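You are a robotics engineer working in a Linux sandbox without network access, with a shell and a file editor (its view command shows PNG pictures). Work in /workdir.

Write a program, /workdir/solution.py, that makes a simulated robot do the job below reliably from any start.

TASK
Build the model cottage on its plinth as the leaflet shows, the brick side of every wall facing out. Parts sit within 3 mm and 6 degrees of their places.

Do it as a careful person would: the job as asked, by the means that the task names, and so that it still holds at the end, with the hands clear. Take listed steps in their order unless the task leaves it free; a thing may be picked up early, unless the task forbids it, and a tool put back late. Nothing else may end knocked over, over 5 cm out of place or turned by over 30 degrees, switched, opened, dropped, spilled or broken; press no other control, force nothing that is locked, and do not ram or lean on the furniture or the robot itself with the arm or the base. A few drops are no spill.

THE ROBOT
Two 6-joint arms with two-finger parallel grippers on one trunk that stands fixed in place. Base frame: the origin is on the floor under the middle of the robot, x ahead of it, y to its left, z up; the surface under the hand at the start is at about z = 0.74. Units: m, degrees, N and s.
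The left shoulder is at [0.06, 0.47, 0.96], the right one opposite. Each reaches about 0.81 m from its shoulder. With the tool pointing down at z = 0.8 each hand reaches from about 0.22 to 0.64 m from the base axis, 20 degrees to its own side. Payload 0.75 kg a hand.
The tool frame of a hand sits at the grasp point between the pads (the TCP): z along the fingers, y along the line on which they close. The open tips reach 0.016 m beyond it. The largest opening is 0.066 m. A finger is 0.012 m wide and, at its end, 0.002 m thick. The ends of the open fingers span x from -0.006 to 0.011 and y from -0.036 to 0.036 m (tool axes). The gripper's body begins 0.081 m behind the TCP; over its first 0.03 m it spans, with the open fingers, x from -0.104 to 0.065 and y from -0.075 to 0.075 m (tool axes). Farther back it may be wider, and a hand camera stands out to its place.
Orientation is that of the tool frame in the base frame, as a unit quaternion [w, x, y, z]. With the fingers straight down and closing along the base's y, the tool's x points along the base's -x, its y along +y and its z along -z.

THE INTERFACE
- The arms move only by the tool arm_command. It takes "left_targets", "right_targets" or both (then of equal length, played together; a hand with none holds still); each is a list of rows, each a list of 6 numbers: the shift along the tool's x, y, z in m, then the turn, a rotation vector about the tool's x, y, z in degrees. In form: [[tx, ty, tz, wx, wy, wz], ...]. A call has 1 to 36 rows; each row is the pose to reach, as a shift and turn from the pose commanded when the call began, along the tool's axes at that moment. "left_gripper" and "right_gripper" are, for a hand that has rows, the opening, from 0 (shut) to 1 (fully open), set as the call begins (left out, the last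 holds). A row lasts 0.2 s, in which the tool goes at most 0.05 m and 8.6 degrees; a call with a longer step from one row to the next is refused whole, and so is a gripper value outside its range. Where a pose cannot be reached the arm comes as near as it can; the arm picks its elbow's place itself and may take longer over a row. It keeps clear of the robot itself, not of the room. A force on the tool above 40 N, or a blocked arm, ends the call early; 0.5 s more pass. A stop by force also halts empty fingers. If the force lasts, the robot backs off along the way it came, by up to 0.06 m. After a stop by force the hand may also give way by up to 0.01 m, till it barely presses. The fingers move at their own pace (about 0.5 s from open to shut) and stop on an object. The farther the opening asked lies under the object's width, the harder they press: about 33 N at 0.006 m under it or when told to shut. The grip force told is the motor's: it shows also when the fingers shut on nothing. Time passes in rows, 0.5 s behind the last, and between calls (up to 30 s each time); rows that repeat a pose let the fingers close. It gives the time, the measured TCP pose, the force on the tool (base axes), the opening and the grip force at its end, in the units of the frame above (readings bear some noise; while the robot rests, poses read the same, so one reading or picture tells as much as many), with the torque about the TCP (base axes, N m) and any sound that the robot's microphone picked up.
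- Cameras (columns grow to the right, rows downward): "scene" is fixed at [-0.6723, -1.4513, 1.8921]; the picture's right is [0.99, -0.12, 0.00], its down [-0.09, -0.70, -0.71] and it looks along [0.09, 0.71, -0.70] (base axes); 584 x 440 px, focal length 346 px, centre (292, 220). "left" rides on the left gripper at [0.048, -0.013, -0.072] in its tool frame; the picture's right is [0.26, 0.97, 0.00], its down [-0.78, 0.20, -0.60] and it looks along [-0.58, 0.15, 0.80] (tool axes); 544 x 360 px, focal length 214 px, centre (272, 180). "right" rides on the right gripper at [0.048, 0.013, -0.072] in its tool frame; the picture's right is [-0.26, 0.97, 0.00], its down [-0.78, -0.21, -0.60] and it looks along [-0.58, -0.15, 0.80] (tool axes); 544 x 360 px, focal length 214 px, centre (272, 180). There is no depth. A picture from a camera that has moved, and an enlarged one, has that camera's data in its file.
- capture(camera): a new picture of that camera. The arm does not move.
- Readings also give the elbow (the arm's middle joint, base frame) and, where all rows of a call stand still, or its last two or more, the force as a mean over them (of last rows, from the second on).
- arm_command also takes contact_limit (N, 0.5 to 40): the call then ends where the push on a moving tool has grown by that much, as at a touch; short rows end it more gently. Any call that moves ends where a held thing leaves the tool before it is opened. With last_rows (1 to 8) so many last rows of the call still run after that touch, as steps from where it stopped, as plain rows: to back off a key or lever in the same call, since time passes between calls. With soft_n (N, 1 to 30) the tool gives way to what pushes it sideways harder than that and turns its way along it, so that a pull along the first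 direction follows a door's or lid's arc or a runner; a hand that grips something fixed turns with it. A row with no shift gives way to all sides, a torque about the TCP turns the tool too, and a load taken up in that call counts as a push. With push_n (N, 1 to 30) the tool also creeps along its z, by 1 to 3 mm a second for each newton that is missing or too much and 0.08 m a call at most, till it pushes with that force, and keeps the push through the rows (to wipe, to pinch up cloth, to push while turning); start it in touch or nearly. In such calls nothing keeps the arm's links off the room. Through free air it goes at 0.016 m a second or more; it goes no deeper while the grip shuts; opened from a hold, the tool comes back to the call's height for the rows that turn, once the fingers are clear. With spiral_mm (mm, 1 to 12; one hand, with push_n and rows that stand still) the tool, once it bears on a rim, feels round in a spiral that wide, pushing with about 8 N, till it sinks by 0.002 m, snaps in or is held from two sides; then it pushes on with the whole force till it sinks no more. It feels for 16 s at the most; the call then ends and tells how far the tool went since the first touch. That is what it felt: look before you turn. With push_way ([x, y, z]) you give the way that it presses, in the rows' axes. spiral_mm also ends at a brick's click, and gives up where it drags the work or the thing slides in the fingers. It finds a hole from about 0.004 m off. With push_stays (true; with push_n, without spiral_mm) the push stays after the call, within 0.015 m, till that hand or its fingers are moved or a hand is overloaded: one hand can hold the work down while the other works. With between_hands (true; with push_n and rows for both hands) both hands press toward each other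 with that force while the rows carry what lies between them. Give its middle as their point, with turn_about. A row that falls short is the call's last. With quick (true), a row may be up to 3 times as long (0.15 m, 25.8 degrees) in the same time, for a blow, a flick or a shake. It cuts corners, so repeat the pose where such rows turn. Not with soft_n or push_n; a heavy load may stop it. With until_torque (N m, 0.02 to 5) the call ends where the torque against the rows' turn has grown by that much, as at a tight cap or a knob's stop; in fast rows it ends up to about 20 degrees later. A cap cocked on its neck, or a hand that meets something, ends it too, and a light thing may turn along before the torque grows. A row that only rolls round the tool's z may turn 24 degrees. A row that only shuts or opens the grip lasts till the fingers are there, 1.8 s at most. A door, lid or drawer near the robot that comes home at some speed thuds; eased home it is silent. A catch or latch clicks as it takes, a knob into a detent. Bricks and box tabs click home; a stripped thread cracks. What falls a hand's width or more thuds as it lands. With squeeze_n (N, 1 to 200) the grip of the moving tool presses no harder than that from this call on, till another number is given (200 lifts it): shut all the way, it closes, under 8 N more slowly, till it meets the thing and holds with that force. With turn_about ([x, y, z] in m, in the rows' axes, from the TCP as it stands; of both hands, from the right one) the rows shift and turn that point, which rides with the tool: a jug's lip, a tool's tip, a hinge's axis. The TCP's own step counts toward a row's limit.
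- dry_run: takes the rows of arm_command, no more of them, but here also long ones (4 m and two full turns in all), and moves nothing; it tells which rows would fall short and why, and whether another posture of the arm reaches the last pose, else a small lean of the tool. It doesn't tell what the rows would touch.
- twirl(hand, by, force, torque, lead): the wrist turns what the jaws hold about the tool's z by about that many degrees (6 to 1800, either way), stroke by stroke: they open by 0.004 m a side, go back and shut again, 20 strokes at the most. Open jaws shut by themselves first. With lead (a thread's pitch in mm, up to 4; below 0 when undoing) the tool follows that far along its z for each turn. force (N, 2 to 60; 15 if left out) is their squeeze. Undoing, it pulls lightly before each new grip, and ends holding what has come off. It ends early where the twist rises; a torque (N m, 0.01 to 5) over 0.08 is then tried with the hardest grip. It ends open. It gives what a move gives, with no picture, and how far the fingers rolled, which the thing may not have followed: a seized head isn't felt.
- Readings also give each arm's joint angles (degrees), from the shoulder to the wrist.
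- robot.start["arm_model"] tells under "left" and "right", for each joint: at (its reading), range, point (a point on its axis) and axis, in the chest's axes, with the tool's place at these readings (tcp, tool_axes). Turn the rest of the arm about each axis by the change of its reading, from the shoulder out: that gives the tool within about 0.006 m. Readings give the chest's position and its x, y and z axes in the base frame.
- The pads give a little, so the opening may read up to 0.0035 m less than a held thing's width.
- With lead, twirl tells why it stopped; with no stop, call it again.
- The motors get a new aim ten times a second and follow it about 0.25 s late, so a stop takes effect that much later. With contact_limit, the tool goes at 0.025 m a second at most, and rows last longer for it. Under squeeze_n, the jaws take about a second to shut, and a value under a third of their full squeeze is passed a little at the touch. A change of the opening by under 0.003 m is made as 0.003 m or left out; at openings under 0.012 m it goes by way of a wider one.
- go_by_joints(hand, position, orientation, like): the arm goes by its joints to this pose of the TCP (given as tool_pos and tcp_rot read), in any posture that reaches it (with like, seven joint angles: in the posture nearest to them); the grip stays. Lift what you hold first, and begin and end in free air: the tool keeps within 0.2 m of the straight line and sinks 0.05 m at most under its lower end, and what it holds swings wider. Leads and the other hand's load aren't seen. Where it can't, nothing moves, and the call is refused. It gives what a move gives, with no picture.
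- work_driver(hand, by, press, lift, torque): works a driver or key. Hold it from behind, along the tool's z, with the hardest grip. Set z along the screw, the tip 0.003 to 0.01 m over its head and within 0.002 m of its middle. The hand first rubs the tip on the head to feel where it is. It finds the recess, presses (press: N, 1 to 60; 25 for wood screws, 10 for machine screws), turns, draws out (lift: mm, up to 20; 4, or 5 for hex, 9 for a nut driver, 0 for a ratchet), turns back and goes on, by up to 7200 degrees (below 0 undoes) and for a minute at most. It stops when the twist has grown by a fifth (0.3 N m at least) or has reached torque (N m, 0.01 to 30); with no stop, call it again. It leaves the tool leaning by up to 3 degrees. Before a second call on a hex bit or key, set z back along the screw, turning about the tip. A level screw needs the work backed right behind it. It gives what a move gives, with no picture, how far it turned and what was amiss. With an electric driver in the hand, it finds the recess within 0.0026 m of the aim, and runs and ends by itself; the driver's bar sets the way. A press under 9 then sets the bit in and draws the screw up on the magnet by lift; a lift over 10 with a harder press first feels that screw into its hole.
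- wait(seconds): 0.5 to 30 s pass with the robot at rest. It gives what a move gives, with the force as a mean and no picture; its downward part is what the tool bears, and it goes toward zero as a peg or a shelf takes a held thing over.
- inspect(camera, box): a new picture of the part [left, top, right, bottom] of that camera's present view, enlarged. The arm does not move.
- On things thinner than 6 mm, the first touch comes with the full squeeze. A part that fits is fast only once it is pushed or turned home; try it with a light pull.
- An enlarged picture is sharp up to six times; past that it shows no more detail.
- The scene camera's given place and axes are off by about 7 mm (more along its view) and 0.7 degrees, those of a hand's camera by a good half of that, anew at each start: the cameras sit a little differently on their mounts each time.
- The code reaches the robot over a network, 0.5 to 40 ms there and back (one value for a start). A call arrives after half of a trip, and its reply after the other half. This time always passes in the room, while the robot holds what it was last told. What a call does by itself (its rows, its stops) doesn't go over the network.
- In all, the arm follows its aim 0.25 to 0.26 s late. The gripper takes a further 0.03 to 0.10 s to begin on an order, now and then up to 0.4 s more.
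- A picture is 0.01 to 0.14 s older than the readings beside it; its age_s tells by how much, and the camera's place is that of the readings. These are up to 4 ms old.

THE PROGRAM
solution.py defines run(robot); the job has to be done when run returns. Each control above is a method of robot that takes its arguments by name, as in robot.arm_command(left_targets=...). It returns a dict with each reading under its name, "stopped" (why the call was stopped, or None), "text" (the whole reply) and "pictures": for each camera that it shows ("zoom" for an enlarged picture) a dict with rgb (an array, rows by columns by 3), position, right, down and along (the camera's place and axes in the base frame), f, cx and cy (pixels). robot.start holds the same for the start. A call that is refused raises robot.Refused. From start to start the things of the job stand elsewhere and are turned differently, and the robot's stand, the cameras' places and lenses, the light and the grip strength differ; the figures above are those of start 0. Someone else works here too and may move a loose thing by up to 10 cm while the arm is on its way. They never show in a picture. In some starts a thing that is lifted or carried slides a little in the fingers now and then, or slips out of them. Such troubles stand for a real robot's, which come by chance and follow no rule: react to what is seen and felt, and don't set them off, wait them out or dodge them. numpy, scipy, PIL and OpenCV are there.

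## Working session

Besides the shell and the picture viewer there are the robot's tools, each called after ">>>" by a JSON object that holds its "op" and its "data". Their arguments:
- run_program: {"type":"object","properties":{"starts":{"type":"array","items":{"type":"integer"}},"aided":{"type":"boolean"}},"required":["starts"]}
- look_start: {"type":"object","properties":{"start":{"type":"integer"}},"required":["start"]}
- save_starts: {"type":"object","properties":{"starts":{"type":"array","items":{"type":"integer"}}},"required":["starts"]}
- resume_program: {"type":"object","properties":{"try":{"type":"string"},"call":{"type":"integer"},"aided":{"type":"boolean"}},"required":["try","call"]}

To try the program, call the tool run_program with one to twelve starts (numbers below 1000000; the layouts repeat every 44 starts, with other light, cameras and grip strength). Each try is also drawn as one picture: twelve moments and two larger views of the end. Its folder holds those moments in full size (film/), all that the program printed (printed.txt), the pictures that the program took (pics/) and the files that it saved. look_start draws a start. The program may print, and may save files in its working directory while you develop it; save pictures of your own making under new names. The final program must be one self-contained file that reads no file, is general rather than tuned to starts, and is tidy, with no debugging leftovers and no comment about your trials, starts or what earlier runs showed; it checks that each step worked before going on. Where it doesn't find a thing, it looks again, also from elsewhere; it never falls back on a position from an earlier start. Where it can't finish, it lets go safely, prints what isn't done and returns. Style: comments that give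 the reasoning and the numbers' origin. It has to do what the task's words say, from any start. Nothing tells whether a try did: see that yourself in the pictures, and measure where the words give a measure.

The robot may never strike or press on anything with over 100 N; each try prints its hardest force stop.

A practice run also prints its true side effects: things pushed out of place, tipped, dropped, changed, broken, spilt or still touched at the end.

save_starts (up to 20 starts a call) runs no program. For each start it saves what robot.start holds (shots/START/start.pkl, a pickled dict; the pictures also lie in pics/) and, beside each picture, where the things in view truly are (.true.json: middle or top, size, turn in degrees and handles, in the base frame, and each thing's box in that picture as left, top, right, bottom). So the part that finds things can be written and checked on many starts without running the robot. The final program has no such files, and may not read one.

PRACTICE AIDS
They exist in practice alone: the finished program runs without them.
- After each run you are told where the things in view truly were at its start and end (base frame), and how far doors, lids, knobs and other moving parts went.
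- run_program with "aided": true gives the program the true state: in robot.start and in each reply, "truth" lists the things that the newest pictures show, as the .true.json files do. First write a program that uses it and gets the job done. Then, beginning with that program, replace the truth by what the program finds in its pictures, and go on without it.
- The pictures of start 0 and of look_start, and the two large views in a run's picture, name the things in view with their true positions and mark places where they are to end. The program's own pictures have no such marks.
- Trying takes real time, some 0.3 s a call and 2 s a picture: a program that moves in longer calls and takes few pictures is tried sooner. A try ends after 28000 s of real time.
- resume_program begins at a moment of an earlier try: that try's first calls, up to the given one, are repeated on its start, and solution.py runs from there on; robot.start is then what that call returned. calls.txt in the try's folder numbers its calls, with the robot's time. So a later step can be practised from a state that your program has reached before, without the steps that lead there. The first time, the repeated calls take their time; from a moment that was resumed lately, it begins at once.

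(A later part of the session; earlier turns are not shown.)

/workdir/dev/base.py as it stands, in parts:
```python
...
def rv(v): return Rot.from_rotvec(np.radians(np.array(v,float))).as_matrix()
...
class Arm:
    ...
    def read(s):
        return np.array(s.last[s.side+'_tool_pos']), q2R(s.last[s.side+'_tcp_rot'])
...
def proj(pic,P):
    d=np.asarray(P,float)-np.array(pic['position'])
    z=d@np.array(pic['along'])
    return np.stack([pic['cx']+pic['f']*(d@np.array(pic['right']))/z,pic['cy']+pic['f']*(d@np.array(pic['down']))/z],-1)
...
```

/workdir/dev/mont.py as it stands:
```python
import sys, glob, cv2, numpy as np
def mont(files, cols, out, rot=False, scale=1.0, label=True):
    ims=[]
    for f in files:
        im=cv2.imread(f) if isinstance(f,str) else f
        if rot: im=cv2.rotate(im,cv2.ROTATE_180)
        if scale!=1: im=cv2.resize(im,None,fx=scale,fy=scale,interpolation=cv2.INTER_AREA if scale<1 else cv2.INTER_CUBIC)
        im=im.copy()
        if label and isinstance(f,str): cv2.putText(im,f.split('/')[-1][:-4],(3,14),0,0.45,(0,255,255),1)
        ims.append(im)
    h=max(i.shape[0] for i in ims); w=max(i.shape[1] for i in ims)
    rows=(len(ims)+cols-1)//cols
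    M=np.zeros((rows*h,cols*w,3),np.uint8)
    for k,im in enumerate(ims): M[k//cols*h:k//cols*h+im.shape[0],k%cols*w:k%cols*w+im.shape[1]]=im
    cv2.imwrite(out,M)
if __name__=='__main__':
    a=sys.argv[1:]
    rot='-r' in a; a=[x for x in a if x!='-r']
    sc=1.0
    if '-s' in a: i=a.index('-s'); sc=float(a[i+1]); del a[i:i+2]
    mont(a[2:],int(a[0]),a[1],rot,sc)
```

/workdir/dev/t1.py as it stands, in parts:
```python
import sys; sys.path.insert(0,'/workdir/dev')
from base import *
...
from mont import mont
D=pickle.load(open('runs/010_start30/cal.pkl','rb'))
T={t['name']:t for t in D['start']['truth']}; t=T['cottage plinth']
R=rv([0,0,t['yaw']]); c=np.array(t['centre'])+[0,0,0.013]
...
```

View /tmp/m.png

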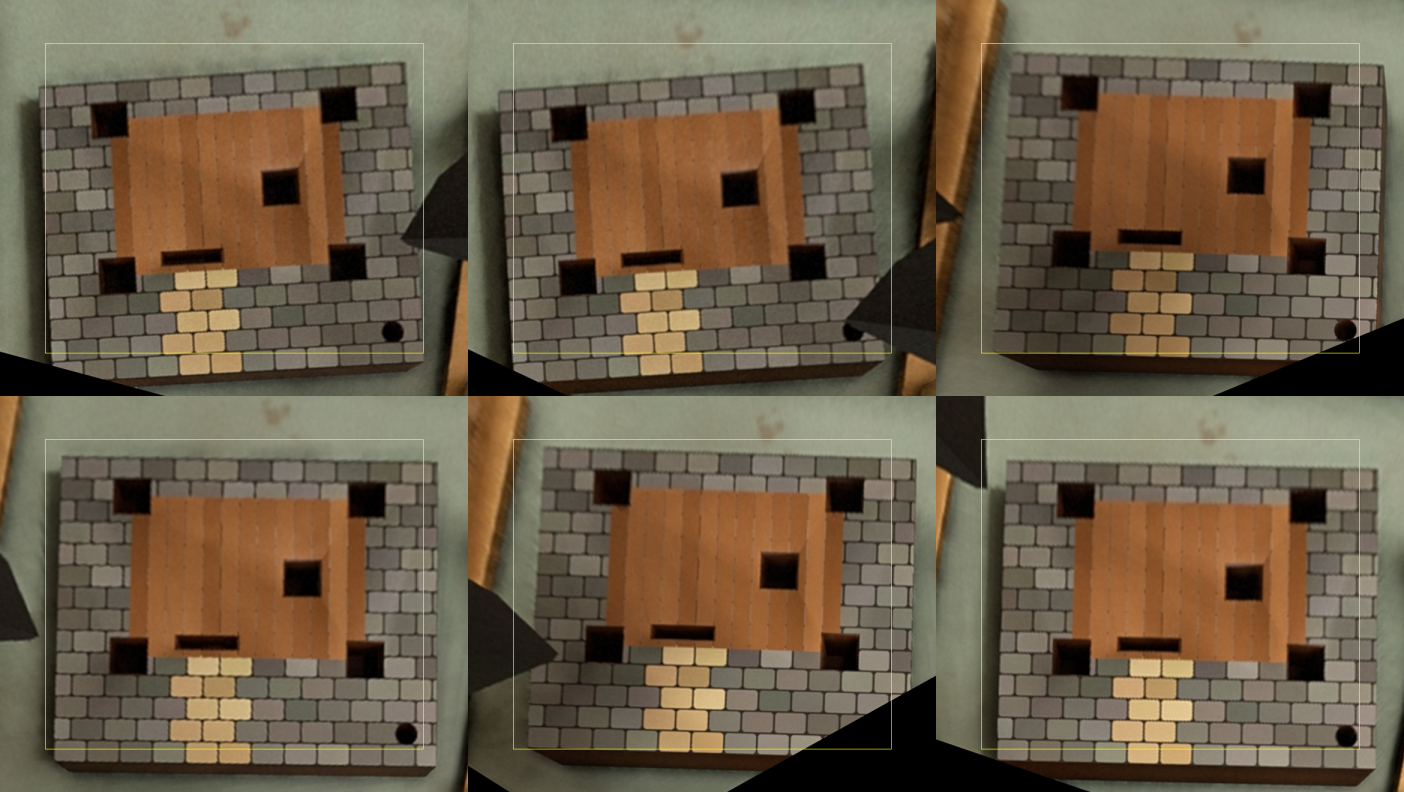

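```bash
cd /workdir; cat > dev/t2.py <<'EOF'
import sys; sys.path.insert(0,'/workdir/dev')
from base import *
import cv2
from mont import mont
D=pickle.load(open('runs/010_start30/cal.pkl','rb'))
T={t['name']:t for t in D['start']['truth']}; t=T['cottage plinth']
R=rv([0,0,t['yaw']]); c=np.array(t['centre'])+[0,0,0.013]
S=3000; W,H=780,660
def plane(u,v): return np.stack([(u-W/2)/S,(H/2-v)/S,0*u],-1)@R.T+c
pic=D['log'][36]['pic']
q=np.array([[62,61],[438,66],[434,368],[54,365]])/0.6
px=proj(pic,plane(q[:,0],q[:,1]))
obj=np.array([[-.105,.086,0],[.105,.086,0],[.105,-.086,0],[-.105,-.086,0]])
def Kof(p): return np.array([[p['f'],0,p['cx']],[0,p['f'],p['cy']],[0,0,1]])
S=6000; W,H=1380,1152
def grid():
    u,v=np.meshgrid(np.arange(W)+.5,np.arange(H)+.5); return np.stack([(u-W/2)/S,(H/2-v)/S,0*u],-1)
G=grid()
def rect(p,r,t):
    X=G@cv2.Rodrigues(r)[0].T+t.ravel(); m=(X[...,:2]/X[...,2:]*p['f']+[p['cx']-.5,p['cy']-.5]).astype(np.float32)
    return cv2.remap(p['rgb'][:,:,::-1],m,None,cv2.INTER_CUBIC),m
ok,r0,t0=cv2.solvePnP(obj,px,Kof(pic),None,flags=cv2.SOLVEPNP_IPPE); r0,t0=cv2.solvePnPRefineLM(obj,px,Kof(pic),None,r0,t0)
ref,_=rect(pic,r0,t0)
def norm(im):
    g=np.log(cv2.cvtColor(im,cv2.COLOR_BGR2GRAY).astype(np.float32)+8); return cv2.GaussianBlur(g,(0,0),2)-cv2.GaussianBlur(g,(0,0),12)
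def match(im,refn,rad):
    n=norm(im); A=[];B=[]
    for y in range(130,H-130,70):
        for x in range(130,W-130,70):
            tp=refn[y-50:y+50,x-50:x+50]; r=min(rad,x-50,y-50,W-x-50,H-y-50)
            s=cv2.matchTemplate(n[y-50-r:y+50+r,x-50-r:x+50+r],tp,cv2.TM_CCOEFF_NORMED)
            _,mx,_,(a,b)=cv2.minMaxLoc(s)
            if mx>0.6 and 0<a<2*r and 0<b<2*r:
                da=.5*(s[b,a-1]-s[b,a+1])/(s[b,a-1]+s[b,a+1]-2*mx); db=.5*(s[b-1,a]-s[b+1,a])/(s[b-1,a]+s[b+1,a]-2*mx)
                A.append((x,y));B.append((x+a+da-r,y+b+db-r))
    return np.array(A,float),np.array(B,float)
def toG(A): return np.c_[(A[:,0]-W/2)/S,(H/2-A[:,1])/S,0*A[:,0]]
def solve(p,r,t,refn,coarse):
    if coarse:
        im,_=rect(p,r,t); best=None
        sm=lambda x: cv2.resize(np.log(x.astype(np.float32)+8),None,fx=.125,fy=.125,interpolation=cv2.INTER_AREA)
        hp=lambda x:x-cv2.GaussianBlur(x,(0,0),8)
        a=hp(sm(im)); b=hp(sm(ref))[22:-22,22:-22]
        for ang in range(-8,9,1):
            M=cv2.getRotationMatrix2D((W/16,H/16),ang,1); s=cv2.matchTemplate(cv2.warpAffine(a,M,a.shape[1::-1]),b,cv2.TM_CCOEFF_NORMED)
            _,mx,_,l=cv2.minMaxLoc(s)
            if best is None or mx>best[0]: best=(mx,M,l)
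        A=np.array([[200,200],[1200,200],[1200,900],[200,900.]]); B=A/8+np.array(best[2])-22
        Mi=cv2.invertAffineTransform(best[1]); B=(B@Mi[:,:2].T+Mi[:,2])*8
        px=cv2.projectPoints(toG(B),r,t,Kof(p),None)[0]
        r,t=cv2.solvePnPRefineLM(toG(A),px,Kof(p),None,r.copy(),t.copy())
    for rad in ((30,15,6) if coarse else (6,)):
        im,_=rect(p,r,t); A,B=match(im,refn,rad)
        if len(A)<20: return None
        px=cv2.projectPoints(toG(B),r,t,Kof(p),None)[0]
        ok,r,t,inl=cv2.solvePnPRansac(toG(A),px,Kof(p),None,r.copy(),t.copy(),True,200,1.5 if rad>6 else 0.6)
        if not ok: return None
    return r,t,len(inl),len(A)
refn=norm(ref); ims=[]
for i,e in enumerate(D['log']):
    p=e['pic']; C=np.stack([p['right'],p['down'],p['along']],1)
    s=solve(p,cv2.Rodrigues(C.T@R)[0],(C.T@(c-p['position'])).reshape(3,1),refn,True)
    if s is None: continue
    if s[2]>60:
        im,m=rect(p,*s[:2]); im=im.astype(np.float16); im[(m[...,0]<0)|(m[...,0]>543)|(m[...,1]<0)|(m[...,1]>359)]=np.nan; ims.append(im)
print(len(ims))
ims=ims[::2]
med=np.nan_to_num(np.nanmedian(np.array(ims,np.float32),0)).astype(np.uint8)
cv2.imwrite('dev/plinth_tex.png',med)
o=cv2.convertScaleAbs(med,alpha=1.3)
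for x in range(-110,111,10):
    cv2.line(o,(int(W/2+x*6),0),(int(W/2+x*6),25),(0,255,255),1); cv2.putText(o,str(x),(int(W/2+x*6)-12,40),0,0.4,(0,255,255),1)
for y in range(-90,91,10):
    cv2.line(o,(0,int(H/2-y*6)),(25,int(H/2-y*6)),(0,255,255),1); cv2.putText(o,str(y),(28,int(H/2-y*6)+4),0,0.4,(0,255,255),1)
cv2.imwrite('/tmp/m.png',o)
EOF
time python3 dev/t2.py
```

```text
0
numpy/lib/_nanfunctions_impl.py:1214: RuntimeWarning: Mean of empty slice
  return np.nanmean(a, axis, out=out, keepdims=keepdims)
Traceback (most recent call last):
  File "/workdir/dev/t2.py", line 69, in <module>
    cv2.imwrite('dev/plinth_tex.png',med)
    ~~~~~~~~~~~^^^^^^^^^^^^^^^^^^^^^^^^^^
cv2.error: OpenCV(4.12.0) :-1: error: (-5:Bad argument) in function 'imwrite'
> Overload resolution failed:
>  - img is not a numpy array, neither a scalar
>  - Expected Ptr<cv::UMat> for argument 'img'


real	1m47.742s
user	1m39.458s
sys	0m6.024s
```

View /tmp/m.png

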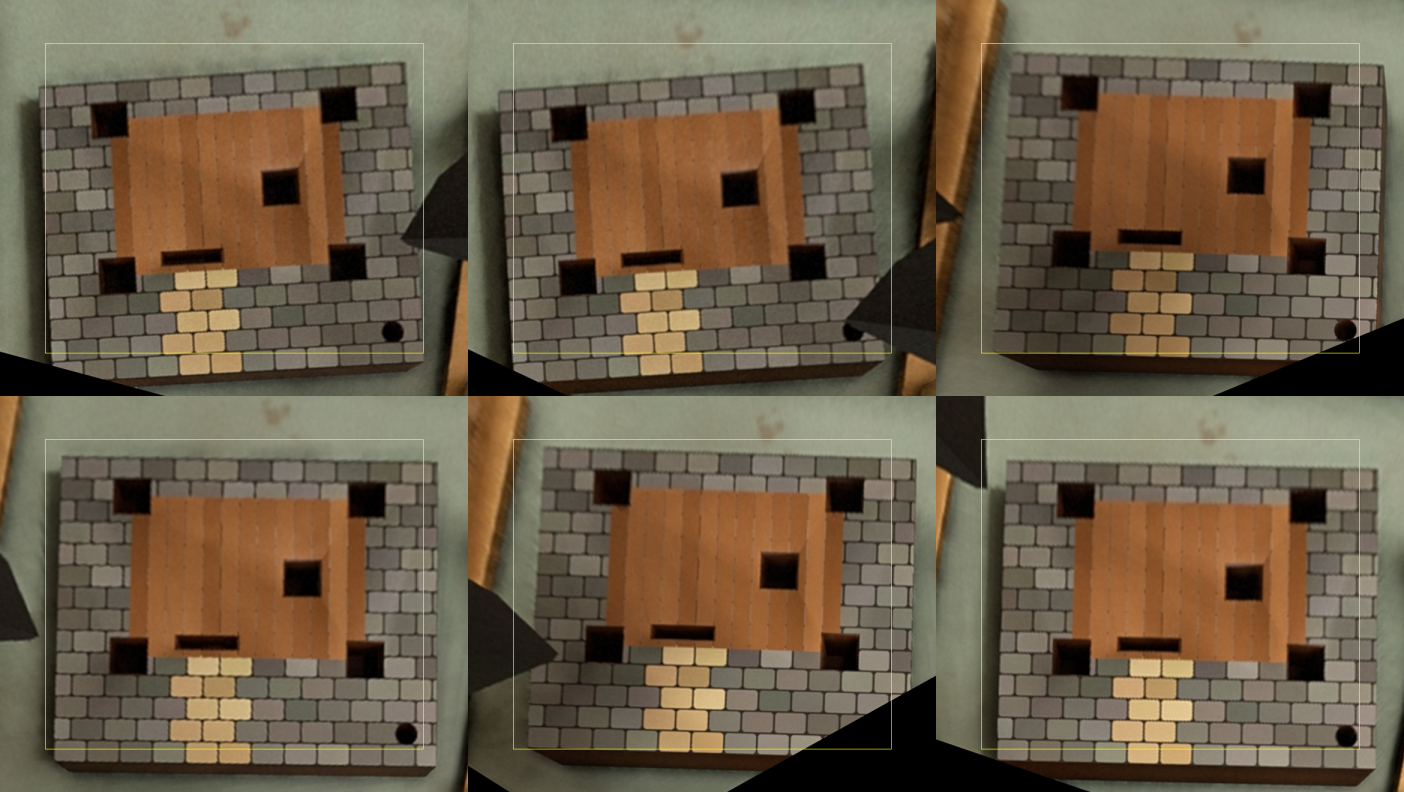

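```bash
cd /workdir; python3 - <<'EOF'
s=open('dev/t2.py').read()
s=s.replace("""        ok,r,t,inl=cv2.solvePnPRansac(toG(A),px,Kof(p),None,r.copy(),t.copy(),True,200,1.5 if rad>6 else 0.6)
        if not ok: return None""","""        Hh,m=cv2.findHomography(A,B,cv2.RANSAC,3.0); inl=np.flatnonzero(m.ravel())
        if len(inl)<12: return None
        r,t=cv2.solvePnPRefineLM(toG(A)[inl],px[inl],Kof(p),None,r.copy(),t.copy())""")
s=s.replace("for i,e in enumerate(D['log']):","for i,e in list(enumerate(D['log']))[::3]:").replace("ims=ims[::2]\n","").replace("    if s is None: continue\n","    print(i,s and s[2:],end='; ')\n    if s is None: continue\n")
open('dev/t2.py','w').write(s)
EOF
time python3 dev/t2.py 2>&1 | tail -5
```

```text
0 (169, 178); 3 (186, 192); 6 (176, 182); 9 (178, 188); 12 (180, 188); 15 (186, 193); 18 (187, 191); 21 (184, 190); 24 (172, 180); 27 (195, 199); 30 (187, 200); 33 (190, 198); 36 (208, 208); 39 (191, 201); 42 (194, 202); 45 (183, 193); 48 (181, 191); 51 (181, 194); 18
real	1m3.235s
user	0m44.444s
sys	0m5.393s
```

View /tmp/m.png

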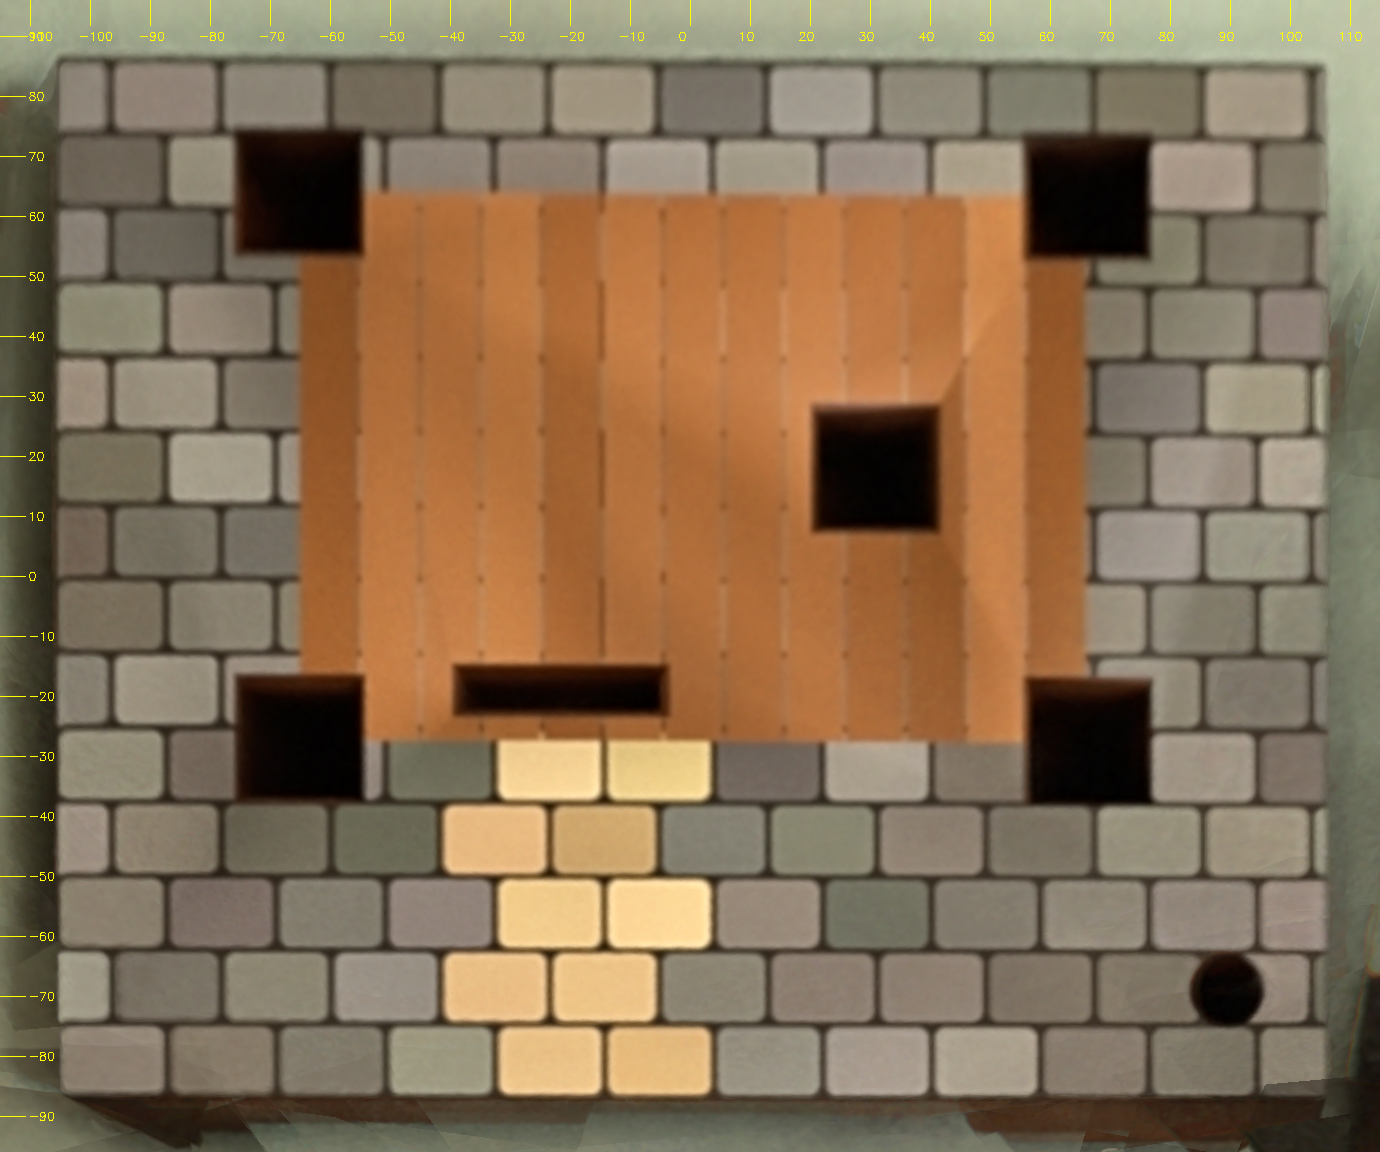

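```bash
mkdir -p /workdir/src; cd /workdir; cat > src/a_geometry.py <<'EOF'
import itertools

import cv2
import numpy as np
from scipy.spatial import ConvexHull
from scipy.spatial.transform import Rotation

# ----------------------------------------------------------------------------
# Poses: 4 x 4 matrices, in metres. A small change of a pose is six numbers,
# a turn about the pose's own origin and a shift, both along the base axes.
# ----------------------------------------------------------------------------
MM = 1e-3
DEG = np.pi / 180
EX, EY, EZ = np.eye(3)


def unit(v):
    v = np.asarray(v, float)
    return v / np.maximum(np.linalg.norm(v, axis=-1, keepdims=True), 1e-12)


def cross(a, b):
    """np.cross without its overhead."""
    return np.stack([a[..., 1] * b[..., 2] - a[..., 2] * b[..., 1],
                     a[..., 2] * b[..., 0] - a[..., 0] * b[..., 2],
                     a[..., 0] * b[..., 1] - a[..., 1] * b[..., 0]], -1)


def rot(vector):
    """Rotation matrices of one or many rotation vectors (radians)."""
    vector = np.asarray(vector, float)
    if vector.ndim == 1:
        return cv2.Rodrigues(vector)[0]
    return Rotation.from_rotvec(vector).as_matrix()


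def rotvec(R):
    return Rotation.from_matrix(R).as_rotvec()


def pose(p=(0, 0, 0), R=np.eye(3)):
    p, R = np.asarray(p, float), np.asarray(R, float)
    T = np.zeros(np.broadcast_shapes(p.shape[:-1], R.shape[:-2]) + (4, 4))
    T[..., :3, :3], T[..., :3, 3], T[..., 3, 3] = R, p, 1
    return T


def upright(x, y, z, yaw=0.0):
    return pose((x, y, z), rot(EZ * yaw))


def inv(T):
    R = np.swapaxes(T[..., :3, :3], -1, -2)
    return pose(-(R @ T[..., :3, 3:])[..., 0], R)


def apply(T, points):
    return np.asarray(points) @ T[:3, :3].T + T[:3, 3]


def shifted(T, shift):
    return pose(T[..., :3, 3] + shift, T[..., :3, :3])


def nudged(T, change):
    change = np.asarray(change, float)
    return pose(T[..., :3, 3] + change[..., 3:], rot(change[..., :3]) @ T[..., :3, :3])


def change_to(A, B):
    """The change that takes pose A to pose B."""
    return np.r_[rotvec(B[:3, :3] @ A[:3, :3].T), B[:3, 3] - A[:3, 3]]


def apart(A, B):
    """Distance and angle between two poses."""
    d = change_to(A, B)
    return np.linalg.norm(d[3:]), np.linalg.norm(d[:3])


def yaw_of(T):
    return np.arctan2(T[1, 0], T[0, 0])


def spread(turn, shift):
    """Six standard deviations from degrees and millimetres (one value or three each)."""
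    return np.r_[np.broadcast_to(turn, 3) * DEG, np.broadcast_to(shift, 3) * MM]


class Solid:
    """A convex body, for hiding and for collisions."""

    def __init__(self, corners):
        hull = ConvexHull(corners)
        self.corners = np.asarray(corners, float)[hull.vertices]
        keep = np.unique(hull.equations.round(5), axis=0, return_index=True)[1]
        self.planes = hull.equations[keep]      # inside where n.x + d <= 0
        self.middle = (self.corners.min(0) + self.corners.max(0)) / 2
        self.radius = np.linalg.norm(self.corners - self.middle, axis=1).max()

    def hides(self, eye, points, grow):
        """Which of the sight lines from eye to points pass through the body, grown by so much."""
        ray = points - eye
        along = np.clip(ray @ (self.middle - eye) / (ray * ray).sum(1), 0, 1)
        miss = eye + along[:, None] * ray - self.middle
        near = np.flatnonzero((miss * miss).sum(1) < (self.radius + abs(grow)) ** 2)
        hidden = np.zeros(len(points), bool)
        if len(near):
            start = self.planes[:, :3] @ eye + self.planes[:, 3] - grow
            rate = ray[near] @ self.planes[:, :3].T
            t = -start / np.where(np.abs(rate) < 1e-12, 1e-12, rate)
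            enter = np.where(rate < 0, t, 0).max(1)
            leave = np.where(rate >= 0, t, 1).min(1)
            hidden[near] = enter < leave
        return hidden


def box_corners(x, y, z):
    return np.array(list(itertools.product(x, y, z)), float)
EOF
cat > src/b_shape.py <<'EOF'
from a_geometry import *  # DEV

# ----------------------------------------------------------------------------
# Shapes: what a thing looks like (edges, coloured patches) and the room it takes.
# ----------------------------------------------------------------------------
# How the logarithm of (red, green, blue) changes across an edge, toward its marked side.
BRIGHTER = unit([1, 1, 1])
REDDER = unit([1, -0.6, -0.4])
BRICKIER = unit([1, 0.1, -0.1])
WARMER = unit([1, 0, -1])
GREENER = unit([-1, 0.6, 0.3])
ANY = np.zeros(3)


class Shape:
    """Built in millimetres, kept in metres."""

    def __init__(self, pitch=4.0):
        self.pitch = pitch      # spacing of the points along edges
        self.solids, self.rounds, self._edges, self._patches = [], [], [], []

    def edge(self, a, b, face, other=None, side=None, tone=ANY, rim=None):
        """A straight edge on one face, or between two. `tone` is the change of colour toward
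        `side`; `rim` is the change toward the body where the edge is part of the outline."""
        a, b = np.array(a, float), np.array(b, float)
        n = max(1, round(np.linalg.norm(b - a) / self.pitch))
        face, way = unit(face), unit(b - a)
        other = face if other is None else unit(other)
        side = -unit(face + other) if side is None else unit(side)
        for t in (np.arange(n) + 0.5) / n:
            self._edges.append(np.r_[(a + t * (b - a)) * MM, way, face, other, side, tone,
                                     tone if rim is None else rim])

    def outline(self, corners, face, tone, skip=()):
        """The border of a flat convex figure whose inside differs from its ground by `tone`."""
        corners = np.array(corners, float)
        for i, (a, b) in enumerate(zip(corners, np.roll(corners, -1, 0))):
            if i not in skip:
                side = np.cross(face, b - a)
                self.edge(a, b, face, side=side * np.sign(side @ (corners.mean(0) - a)), tone=tone)

    def patch(self, corner, u, v, face, material, pitch=6.0, where=None):
        """A parallelogram of one material; `where` picks the points that belong to it."""
        corner, u, v = (np.array(w, float) for w in (corner, u, v))
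        nu, nv = (max(1, round(np.linalg.norm(w) / pitch)) for w in (u, v))
        area = np.linalg.norm(np.cross(u, v)) / (nu * nv) * MM * MM
        for i, j in itertools.product(range(nu), range(nv)):
            p = corner + u * (i + 0.5) / nu + v * (j + 0.5) / nv
            if where is None or where(p):
                self._patches.append(np.r_[p * MM, unit(face), area, MATERIALS.index(material)])

    def solid(self, corners):
        self.solids.append(Solid(np.array(corners, float) * MM))

    def prism(self, corners, rise, rim=ANY, edges=True, ends=(True, True)):
        """A convex figure swept along `rise`, with its creases."""
        low, rise = np.array(corners, float), np.array(rise, float)
        self.solid(np.r_[low, low + rise])
        if not edges:
            return
        way = unit(rise)
        walls = unit(np.cross(np.roll(low, -1, 0) - low, way))
        walls *= np.sign(walls[0] @ (low[0] - low.mean(0)))
        for i, (a, b) in enumerate(zip(low, np.roll(low, -1, 0))):
            self.edge(a, a + rise, walls[i], walls[i - 1], rim=rim)
            if ends[0]:
                self.edge(a, b, walls[i], -way, rim=rim)
            if ends[1]:
                self.edge(a + rise, b + rise, walls[i], way, rim=rim)

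    def box(self, x, y, z, **options):
        self.prism([(x[0], y[0], z[0]), (x[1], y[0], z[0]), (x[1], y[1], z[0]), (x[0], y[1], z[0])],
                   (0, 0, z[1] - z[0]), **options)

    def finish(self):
        self.edges = np.array(self._edges).reshape(-1, 7, 3)
        self.patches = np.array(self._patches).reshape(-1, 8)
        self.corners = np.concatenate([s.corners for s in self.solids])
        return self


MATERIALS = ["table", "wood", "cobble", "floor", "brick", "mortar", "slate", "clay", "green", "black", "white"]


def rectangle(x, y, z):
    return [(x[0], y[0], z), (x[1], y[0], z), (x[1], y[1], z), (x[0], y[1], z)]


def circle(x, y, z, radius, n=12):
    """A polygon whose sides touch the circle at their middles."""
    a = np.arange(n) * 2 * np.pi / n
    r = radius / np.cos(np.pi / n)
    return np.c_[x + r * np.cos(a), y + r * np.sin(a), np.full(n, z)]
EOF
cat > src/d_fit.py <<'EOF'
from b_shape import *  # DEV

# ----------------------------------------------------------------------------
# Fitting poses to the edges in pictures
# ----------------------------------------------------------------------------


class View:
    """A picture, and the frame (a key of the fit's poses) that its camera rides on."""

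    def __init__(self, picture, frame, mount):
        self.frame, self.mount = frame, mount
        self.rgb = np.asarray(picture["rgb"])
        self.f = picture["f"]
        self.centre = np.array([picture["cx"], picture["cy"]]) - 0.5    # pixel middles count
        self.size = np.array(self.rgb.shape[1::-1])
        # Logarithms make contrasts independent of the light; the floor keeps grain in the dark down.
        floor = 4 + 0.08 * float(self.rgb.mean())
        self.log = np.log(cv2.GaussianBlur(self.rgb.astype(np.float32), (0, 0), 0.7) + floor)

    def camera(self, poses):
        return poses[self.frame] @ self.mount

    def project(self, camera, points):
        local = (points - camera[:3, 3]) @ camera[:3, :3]
        depth = np.maximum(local[..., 2], 1e-3)
        return local[..., :2] * (self.f / depth)[..., None] + self.centre, depth

    def inside(self, pixels, border=3):
        return ((pixels > border) & (pixels < self.size - 1 - border)).all(-1)

    def gradient(self, camera, points, normals):
        """How a point's picture moves along its normal when the point moves (px per m)."""
        local = (points - camera[:3, 3]) @ camera[:3, :3]
        slope = -(normals * local[:, :2]).sum(1) / local[:, 2]
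        return (np.c_[normals, slope] * (self.f / local[:, 2])[:, None]) @ camera[:3, :3].T


def in_sight(eye, points, owner, bodies, poses):
    """Which points no body hides. Other things count a little larger, as their places are less sure."""
    free = np.ones(len(points), bool)
    for name, (shape, grow) in bodies.items():
        back = inv(poses[name])
        local_eye, local = apply(back, eye), apply(back, points)
        for solid in shape.solids:
            free &= ~solid.hides(local_eye, local, -0.35 * MM if name == owner else grow)
    return free


def edge_points(shape, eye):
    """The edge points that face an eye (shape's axes): place, way, marked side, tone."""
    E = shape.edges
    sight = unit(eye - E[:, 0])
    a, b = (sight * E[:, 2]).sum(1), (sight * E[:, 3]).sum(1)
    most, least = np.maximum(a, b), np.minimum(a, b)
    flat = (E[:, 2] == E[:, 3]).all(1)
    keep = most > np.where(flat, 0.17, 0.0)     # a pattern seen at under 10 degrees is a blur
    tone = np.where((least < 0.02)[:, None], E[:, 6], E[:, 5])
    found = [np.stack([E[:, 0], E[:, 1], E[:, 4], tone], 1)[keep]]
    for z, radius, slope, tone in shape.rounds:     # the outline of bodies turned about z
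        flat_way = np.hypot(eye[0], eye[1])
        c = (radius + slope * (eye[2] - z)) / max(flat_way, 1e-6)
        for sign in (-1, 1):
            angle = np.arctan2(eye[1], eye[0]) + sign * np.arccos(np.clip(c, -1, 1))
            out = np.c_[np.cos(angle), np.sin(angle), 0 * angle]
            found.append(np.stack([out * radius[:, None] + z[:, None] * EZ, unit(out * slope + EZ), -out,
                                   np.tile(tone, (len(z), 1))], 1)[np.abs(c) < 0.95])
    return np.concatenate(found)


class Trace:
    """The edge points of one thing in one view, and the contrast across each of them."""

    def __init__(self, view, name, bodies, poses, most):
        self.view, self.name = view, name
        camera, T = view.camera(poses), poses[name]
        E = edge_points(bodies[name][0], apply(inv(T), camera[:3, 3]))
        E = E[view.inside(view.project(camera, apply(T, E[:, 0]))[0])]
        if len(E) > 2 * most:
            E = E[np.random.default_rng(0).permutation(len(E))[:2 * most]]
        E = E[in_sight(camera[:3, 3], apply(T, E[:, 0]), name, bodies, poses)]
        if len(E) > most:
            E = E[np.random.default_rng(0).permutation(len(E))[:most]]
        self.E = E

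    def lay(self, poses):
        """Pixels of the points, and the unit normals there toward the marked side."""
        view, T = self.view, poses[self.name]
        camera = view.camera(poses)
        pixels, ahead, aside = (view.project(camera, apply(T, self.E[:, 0] + d))[0]
                                for d in (0, self.E[:, 1] * 1e-4, self.E[:, 2] * 1e-4))
        normals = unit(ahead - pixels)[:, ::-1] * [1, -1]
        return pixels, normals * np.where((normals * (aside - pixels)).sum(1) < 0, -1, 1)[:, None]

    def measure(self, poses, reach):
        """Reads the contrast along every normal, `reach` pixels each way, and finds its peaks."""
        self.pixels, self.normals = self.lay(poses)
        steps = np.arange(-reach - 2, reach + 3)
        line = self.pixels[:, None] + steps[:, None] * self.normals[:, None]
        along = (self.normals[:, ::-1] * [1, -1])[:, None]
        profile = sum(cv2.remap(self.view.log, (line + k * along).astype(np.float32), None, cv2.INTER_LINEAR,
                                borderMode=cv2.BORDER_REPLICATE) for k in (-1.5, 0, 1.5)) / 3
        change = profile[:, 2:] - profile[:, :-2]
        tone = self.E[:, 3]
        known = tone.any(1)[:, None]
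        contrast = np.where(known, np.einsum("nsc,nc->ns", change, tone), 0.7 * np.linalg.norm(change, axis=2))
        before, here, after = contrast[:, :-2], contrast[:, 1:-1], contrast[:, 2:]
        peak = (here >= before) & (here > after) & (here > 0.025)
        self.offsets = steps[2:-2] + np.where(peak, 0.5 * (before - after), 0) / np.where(
            peak, before + after - 2 * here, -1)
        # Strength saturates, so that a faint edge in the shade counts nearly like one in the sun;
        # a ripple beside a much stronger edge counts less.
        strongest = cv2.dilate(np.abs(here).astype(np.float32), np.ones((1, 7), np.uint8))
        self.strength = np.where(peak, here / (np.abs(here) + 0.06 + 0.25 * strongest) / 0.8, 0)

    def pull(self, poses, width):
        """For each point: the way to the best edge within about `width` pixels, and its weight."""
        view = self.view
        camera = view.camera(poses)
        points = apply(poses[self.name], self.E[:, 0])
        moved = ((view.project(camera, points)[0] - self.pixels) * self.normals).sum(1)
        gaps = self.offsets - moved[:, None]
        votes = self.strength / (1 + (gaps / width) ** 2) ** 2
        best = votes.argmax(1)[:, None]
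        gap, weight = (np.take_along_axis(w, best, 1)[:, 0] for w in (gaps, votes))
        return points, view.gradient(camera, points, self.normals), gap, weight


def skew(v):
    return np.array([[0, -v[2], v[1]], [v[2], 0, -v[0]], [-v[1], v[0], 0]])


class Fit:
    """Gauss-Newton fit of the poses of hands and things to pictures and to what is known beforehand.

    priors: name -> (parent or None, pose in the parent, six deviations along the pose's own axes).
    A frame without a prior stays where it is. bodies: name -> (shape, margin for hiding)."""

    def __init__(self, views, poses, priors, bodies, traced, most=350):
        self.views, self.poses, self.priors, self.bodies = views, dict(poses), priors, bodies
        self.traced, self.most = traced, most
        self.slot = {name: slice(6 * i, 6 * i + 6) for i, name in enumerate(priors)}
        self.retrace()

    def retrace(self):
        traces = (Trace(v, n, self.bodies, self.poses, self.most) for v in self.views for n in self.traced)
        self.traces = [t for t in traces if len(t.E) >= 4]

    def prior_terms(self):
        n = 6 * len(self.slot)
        H, g, cost = np.zeros((n, n)), np.zeros(n), 0.0
        for name, (parent, mean, sigma) in self.priors.items():
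            T = self.poses[name]
            expected = mean if parent is None else self.poses[parent] @ mean
            J = np.zeros((6, n))
            J[:, self.slot[name]] = np.eye(6)
            if parent in self.slot:
                J[:, self.slot[parent]] = -np.eye(6)
                J[3:, self.slot[parent]][:, :3] = skew(T[:3, 3] - self.poses[parent][:3, 3])
            W = np.kron(np.eye(2), expected[:3, :3].T) / sigma[:, None]
            J, r = W @ J, W @ change_to(T, expected)
            H, g, cost = H + J.T @ J, g + J.T @ r, cost + r @ r
        return H, g, cost

    def jacobian(self, trace, points, gradient):
        J = np.zeros((len(points), 6 * len(self.slot)))
        for frame, sign in ((trace.name, 1), (trace.view.frame, -1)):
            if frame in self.slot:
                J[:, self.slot[frame]] += sign * np.c_[cross(points - self.poses[frame][:3, 3], gradient), gradient]
        return J

    def step(self, width):
        H, g, _ = self.prior_terms()
        for trace in self.traces:
            points, gradient, gap, weight = trace.pull(self.poses, width)
            J = self.jacobian(trace, points, gradient)
            # Neighbouring points err alike, so each counts as good to a pixel and 0.25 mm only.
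            weight = weight / (max(1.0, width / 2) ** 2 + (gradient ** 2).sum(1) * (0.25 * MM) ** 2)
            H, g = H + J.T @ (J * weight[:, None]), g + J.T @ (weight * gap)
        self.cov = np.linalg.inv(H)
        change = self.cov @ g
        for name, slot in self.slot.items():
            self.poses[name] = nudged(self.poses[name], change[slot])

    def settle(self, widths=(4, 2.5, 1.5)):
        for width in widths:
            for trace in self.traces:
                trace.measure(self.poses, int(2 * width + 3))
            for _ in range(3):
                self.step(width)
        return self

    def support(self, name):
        """The share of a thing's edge points that lie on an edge, and how many are in sight."""
        weights = [t.pull(self.poses, 1.8)[3] for t in self.traces if t.name == name]
        weights = np.concatenate(weights) if weights else np.zeros(0)
        return (float(weights.mean()) if len(weights) else 0.0), len(weights)

    def deviation(self, name):
        return np.sqrt(np.diag(self.cov)[self.slot[name]])
EOF
cat > src/c_kit.py <<'EOF'
from b_shape import *  # DEV

PIER_SOCKETS = [(-65, -26), (65, -26), (65, 64), (-65, 64)]


def plinth_shape():
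    """Origin: the middle of the top; x to the right and y away, seen from the door."""
    s = Shape(6)
    s.box((-105, 105), (-86, 86), (-26, 0))
    holes = [((x - 10.5, x + 10.5), (y - 10.5, y + 10.5)) for x, y in PIER_SOCKETS + [(30, 19)]]
    holes += [((-39.7, -4.3), (-22.6, -14.2)), ((82, 95), (-74.5, -61.5))]
    floor = ((-65, 65), (-26, 64))

    def clear(p, areas, by):
        return all(not (x[0] - by < p[0] < x[1] + by and y[0] - by < p[1] < y[1] + by) for x, y in areas)

    for x, y in holes[:-1]:
        s.outline(rectangle(x, y, 0), EZ, -BRIGHTER)
    s.outline(circle(88.5, -68, 0, 6), EZ, -BRIGHTER)
    for a, b, side in (((-53, -26), (53, -26), EY), ((-53, 64), (53, 64), -EY),
                       ((-65, -14), (-65, 52), EX), ((65, -14), (65, 52), -EX)):
        s.edge(a + (0,), b + (0,), EZ, side=side, tone=WARMER)
    for row in range(14):
        y = -86 + (row + 0.5) * 172 / 14
        for x in np.arange(-96 - 9 * (row % 2), 106, 18):
            for side, half in ((EX, 8.4), (-EX, 8.4), (EY, 5.55), (-EY, 5.55)):
                p = np.array([x, y, 0]) - side * half
                if abs(p[0]) < 103 and abs(p[1]) < 84 and clear(p, holes + [floor], 2.5):
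                    way = np.cross(EZ, side)
                    s.edge(p - way, p + way, EZ, side=side, tone=BRIGHTER)
    return s.finish()
EOF
cat > dev/util.py <<'EOF'
import sys, pickle, time, glob, json, os
sys.path.insert(0,'/workdir/src'); sys.path.insert(0,'/workdir/dev')
from d_fit import *
from mont import mont
np.set_printoptions(precision=2,suppress=True,linewidth=170)
def campose(p):
    U,_,V=np.linalg.svd(np.stack([p['right'],p['down'],p['along']],1)); return pose(p['position'],U@V)
def readpose(r,side):
    q=r[side+'_tcp_rot']; return pose(r[side+'_tool_pos'],Rotation.from_quat([q[1],q[2],q[3],q[0]]).as_matrix())
def draw(fit,view,k=1,gain=1.0):
    im=cv2.convertScaleAbs(view.rgb[:,:,::-1].copy(),alpha=gain)
    if k!=1: im=cv2.resize(im,None,fx=k,fy=k,interpolation=cv2.INTER_CUBIC)
    for t in fit.traces:
        if t.view is view:
            px,n=t.lay(fit.poses)
            w=t.pull(fit.poses,1.8)[3] if hasattr(t,'offsets') else np.ones(len(px))
            for p,nn,ww in zip((px+.5)*k-.5,n,w):
                d=np.array([nn[1],-nn[0]])*1.5*k
                cv2.line(im,tuple(np.round((p-d)*16).astype(int)),tuple(np.round((p+d)*16).astype(int)),(0,255,0) if ww>0.4 else (255,0,255),1,cv2.LINE_AA,4)
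    return cv2.rotate(im,cv2.ROTATE_180)
EOF
cat > dev/t3.py <<'EOF'
from util import *
import c_kit
PL=c_kit.plinth_shape()
tex=cv2.imread('/workdir/dev/plinth_tex.png')
hp=lambda x:x-cv2.GaussianBlur(x,(0,0),8)
ref=hp(np.log(cv2.resize(tex,None,fx=1/8,fy=1/8,interpolation=cv2.INTER_AREA).astype(np.float32)+8))[10:-10,10:-10]
def coarse(v,cam,Tp):
    n=240; u,w=np.meshgrid(np.arange(n)+.5,np.arange(n)+.5); best=None
    for ang in range(-8,9,2):
        T=Tp@upright(0,0,0,ang*DEG)
        m=v.project(cam,apply(T,np.stack([(u-n/2)/750,(n/2-w)/750,0*u],-1)))[0].astype(np.float32)
        s=cv2.matchTemplate(hp(cv2.remap(v.log,m,None,cv2.INTER_LINEAR,borderMode=cv2.BORDER_REPLICATE)[:,:,::-1].copy()),ref,cv2.TM_CCOEFF_NORMED)
        _,mx,_,l=cv2.minMaxLoc(s)
        if best is None or mx>best[0]: best=(mx,T@upright((l[0]+ref.shape[1]/2-n/2)/750,(n/2-l[1]-ref.shape[0]/2)/750,0))
    return Tp@inv(best[1])@cam
for run in sys.argv[1:]:
    D=pickle.load(open(run+'/cal.pkl','rb'))
    t={t['name']:t for t in D['start']['truth']}['cottage plinth']
    Tp=upright(*t['centre'][:2],0.766,t['yaw']*DEG); out=[]; ims=[]
    for e in D['log']:
        v=View(e['pic'],'cam',np.eye(4)); cam=campose(e['pic']); c0=coarse(v,cam,Tp); t0=time.time()
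        f=Fit([v],dict(cam=c0,pl=Tp),dict(cam=(None,c0,spread(5,30))),dict(pl=(PL,0)),['pl'],600).settle((8,6,4,2.5)); f.retrace(); f.settle((2,1.5))
        out.append(dict(side=e['side'],read=e['read'],cmd=e['cmd'],cam=cam,true=f.poses['cam'],sup=f.support('pl')[0],sd=f.deviation('cam')))
        if len(out)%13==0: print(f.support('pl'),f.deviation('cam')/spread(1,1),time.time()-t0); ims.append(draw(f,v))
    print(np.array([o['sup'] for o in out]))
    pickle.dump(dict(start={k:v for k,v in D['start'].items()},obs=out),open(run+'/obs.pkl','wb'))
    mont(ims,2,'/tmp/m.png')
EOF
export OMP_NUM_THREADS=1 OPENBLAS_NUM_THREADS=1; time python3 dev/t3.py runs/010_start24 runs/010_start30
```

```text
(0.7937880987544104, 594) [0.08 0.09 0.04 0.45 0.28 0.32] 0.041203975677490234
(0.7795260429791533, 600) [0.11 0.15 0.04 0.76 0.57 0.4 ] 0.04217076301574707
(0.7764933002243991, 600) [0.13 0.12 0.05 0.66 0.89 0.53] 0.04278254508972168
(0.7857966447111746, 572) [0.08 0.1  0.04 0.53 0.31 0.38] 0.02432560920715332
[0.8  0.81 0.78 0.79 0.79 0.79 0.8  0.82 0.78 0.78 0.81 0.79 0.79 0.78 0.77 0.8  0.77 0.8  0.81 0.82 0.8  0.79 0.79 0.77 0.77 0.78 0.77 0.78 0.74 0.78 0.78 0.78 0.79
 0.72 0.76 0.78 0.78 0.77 0.78 0.77 0.77 0.78 0.78 0.78 0.78 0.73 0.75 0.76 0.77 0.77 0.76 0.79]
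(0.7378634899406485, 600) [0.09 0.11 0.05 0.56 0.41 0.48] 0.02635478973388672
(0.7428216134142093, 600) [0.1  0.09 0.05 0.38 0.56 0.41] 0.02633047103881836
(0.7224257909831637, 600) [0.08 0.09 0.05 0.45 0.36 0.41] 0.027624130249023438
(0.7186973698666953, 570) [0.09 0.1  0.05 0.56 0.35 0.39] 0.025719165802001953
[0.72 0.74 0.74 0.7  0.71 0.72 0.76 0.74 0.74 0.71 0.73 0.72 0.74 0.75 0.73 0.74 0.73 0.73 0.75 0.73 0.71 0.73 0.73 0.74 0.7  0.74 0.69 0.74 0.73 0.76 0.75 0.67 0.71
 0.74 0.74 0.72 0.73 0.72 0.72 0.72 0.75 0.73 0.73 0.71 0.68 0.68 0.7  0.72 0.71 0.69 0.74 0.72]
real	0m18.978s
user	0m18.648s
sys	0m0.171s
```

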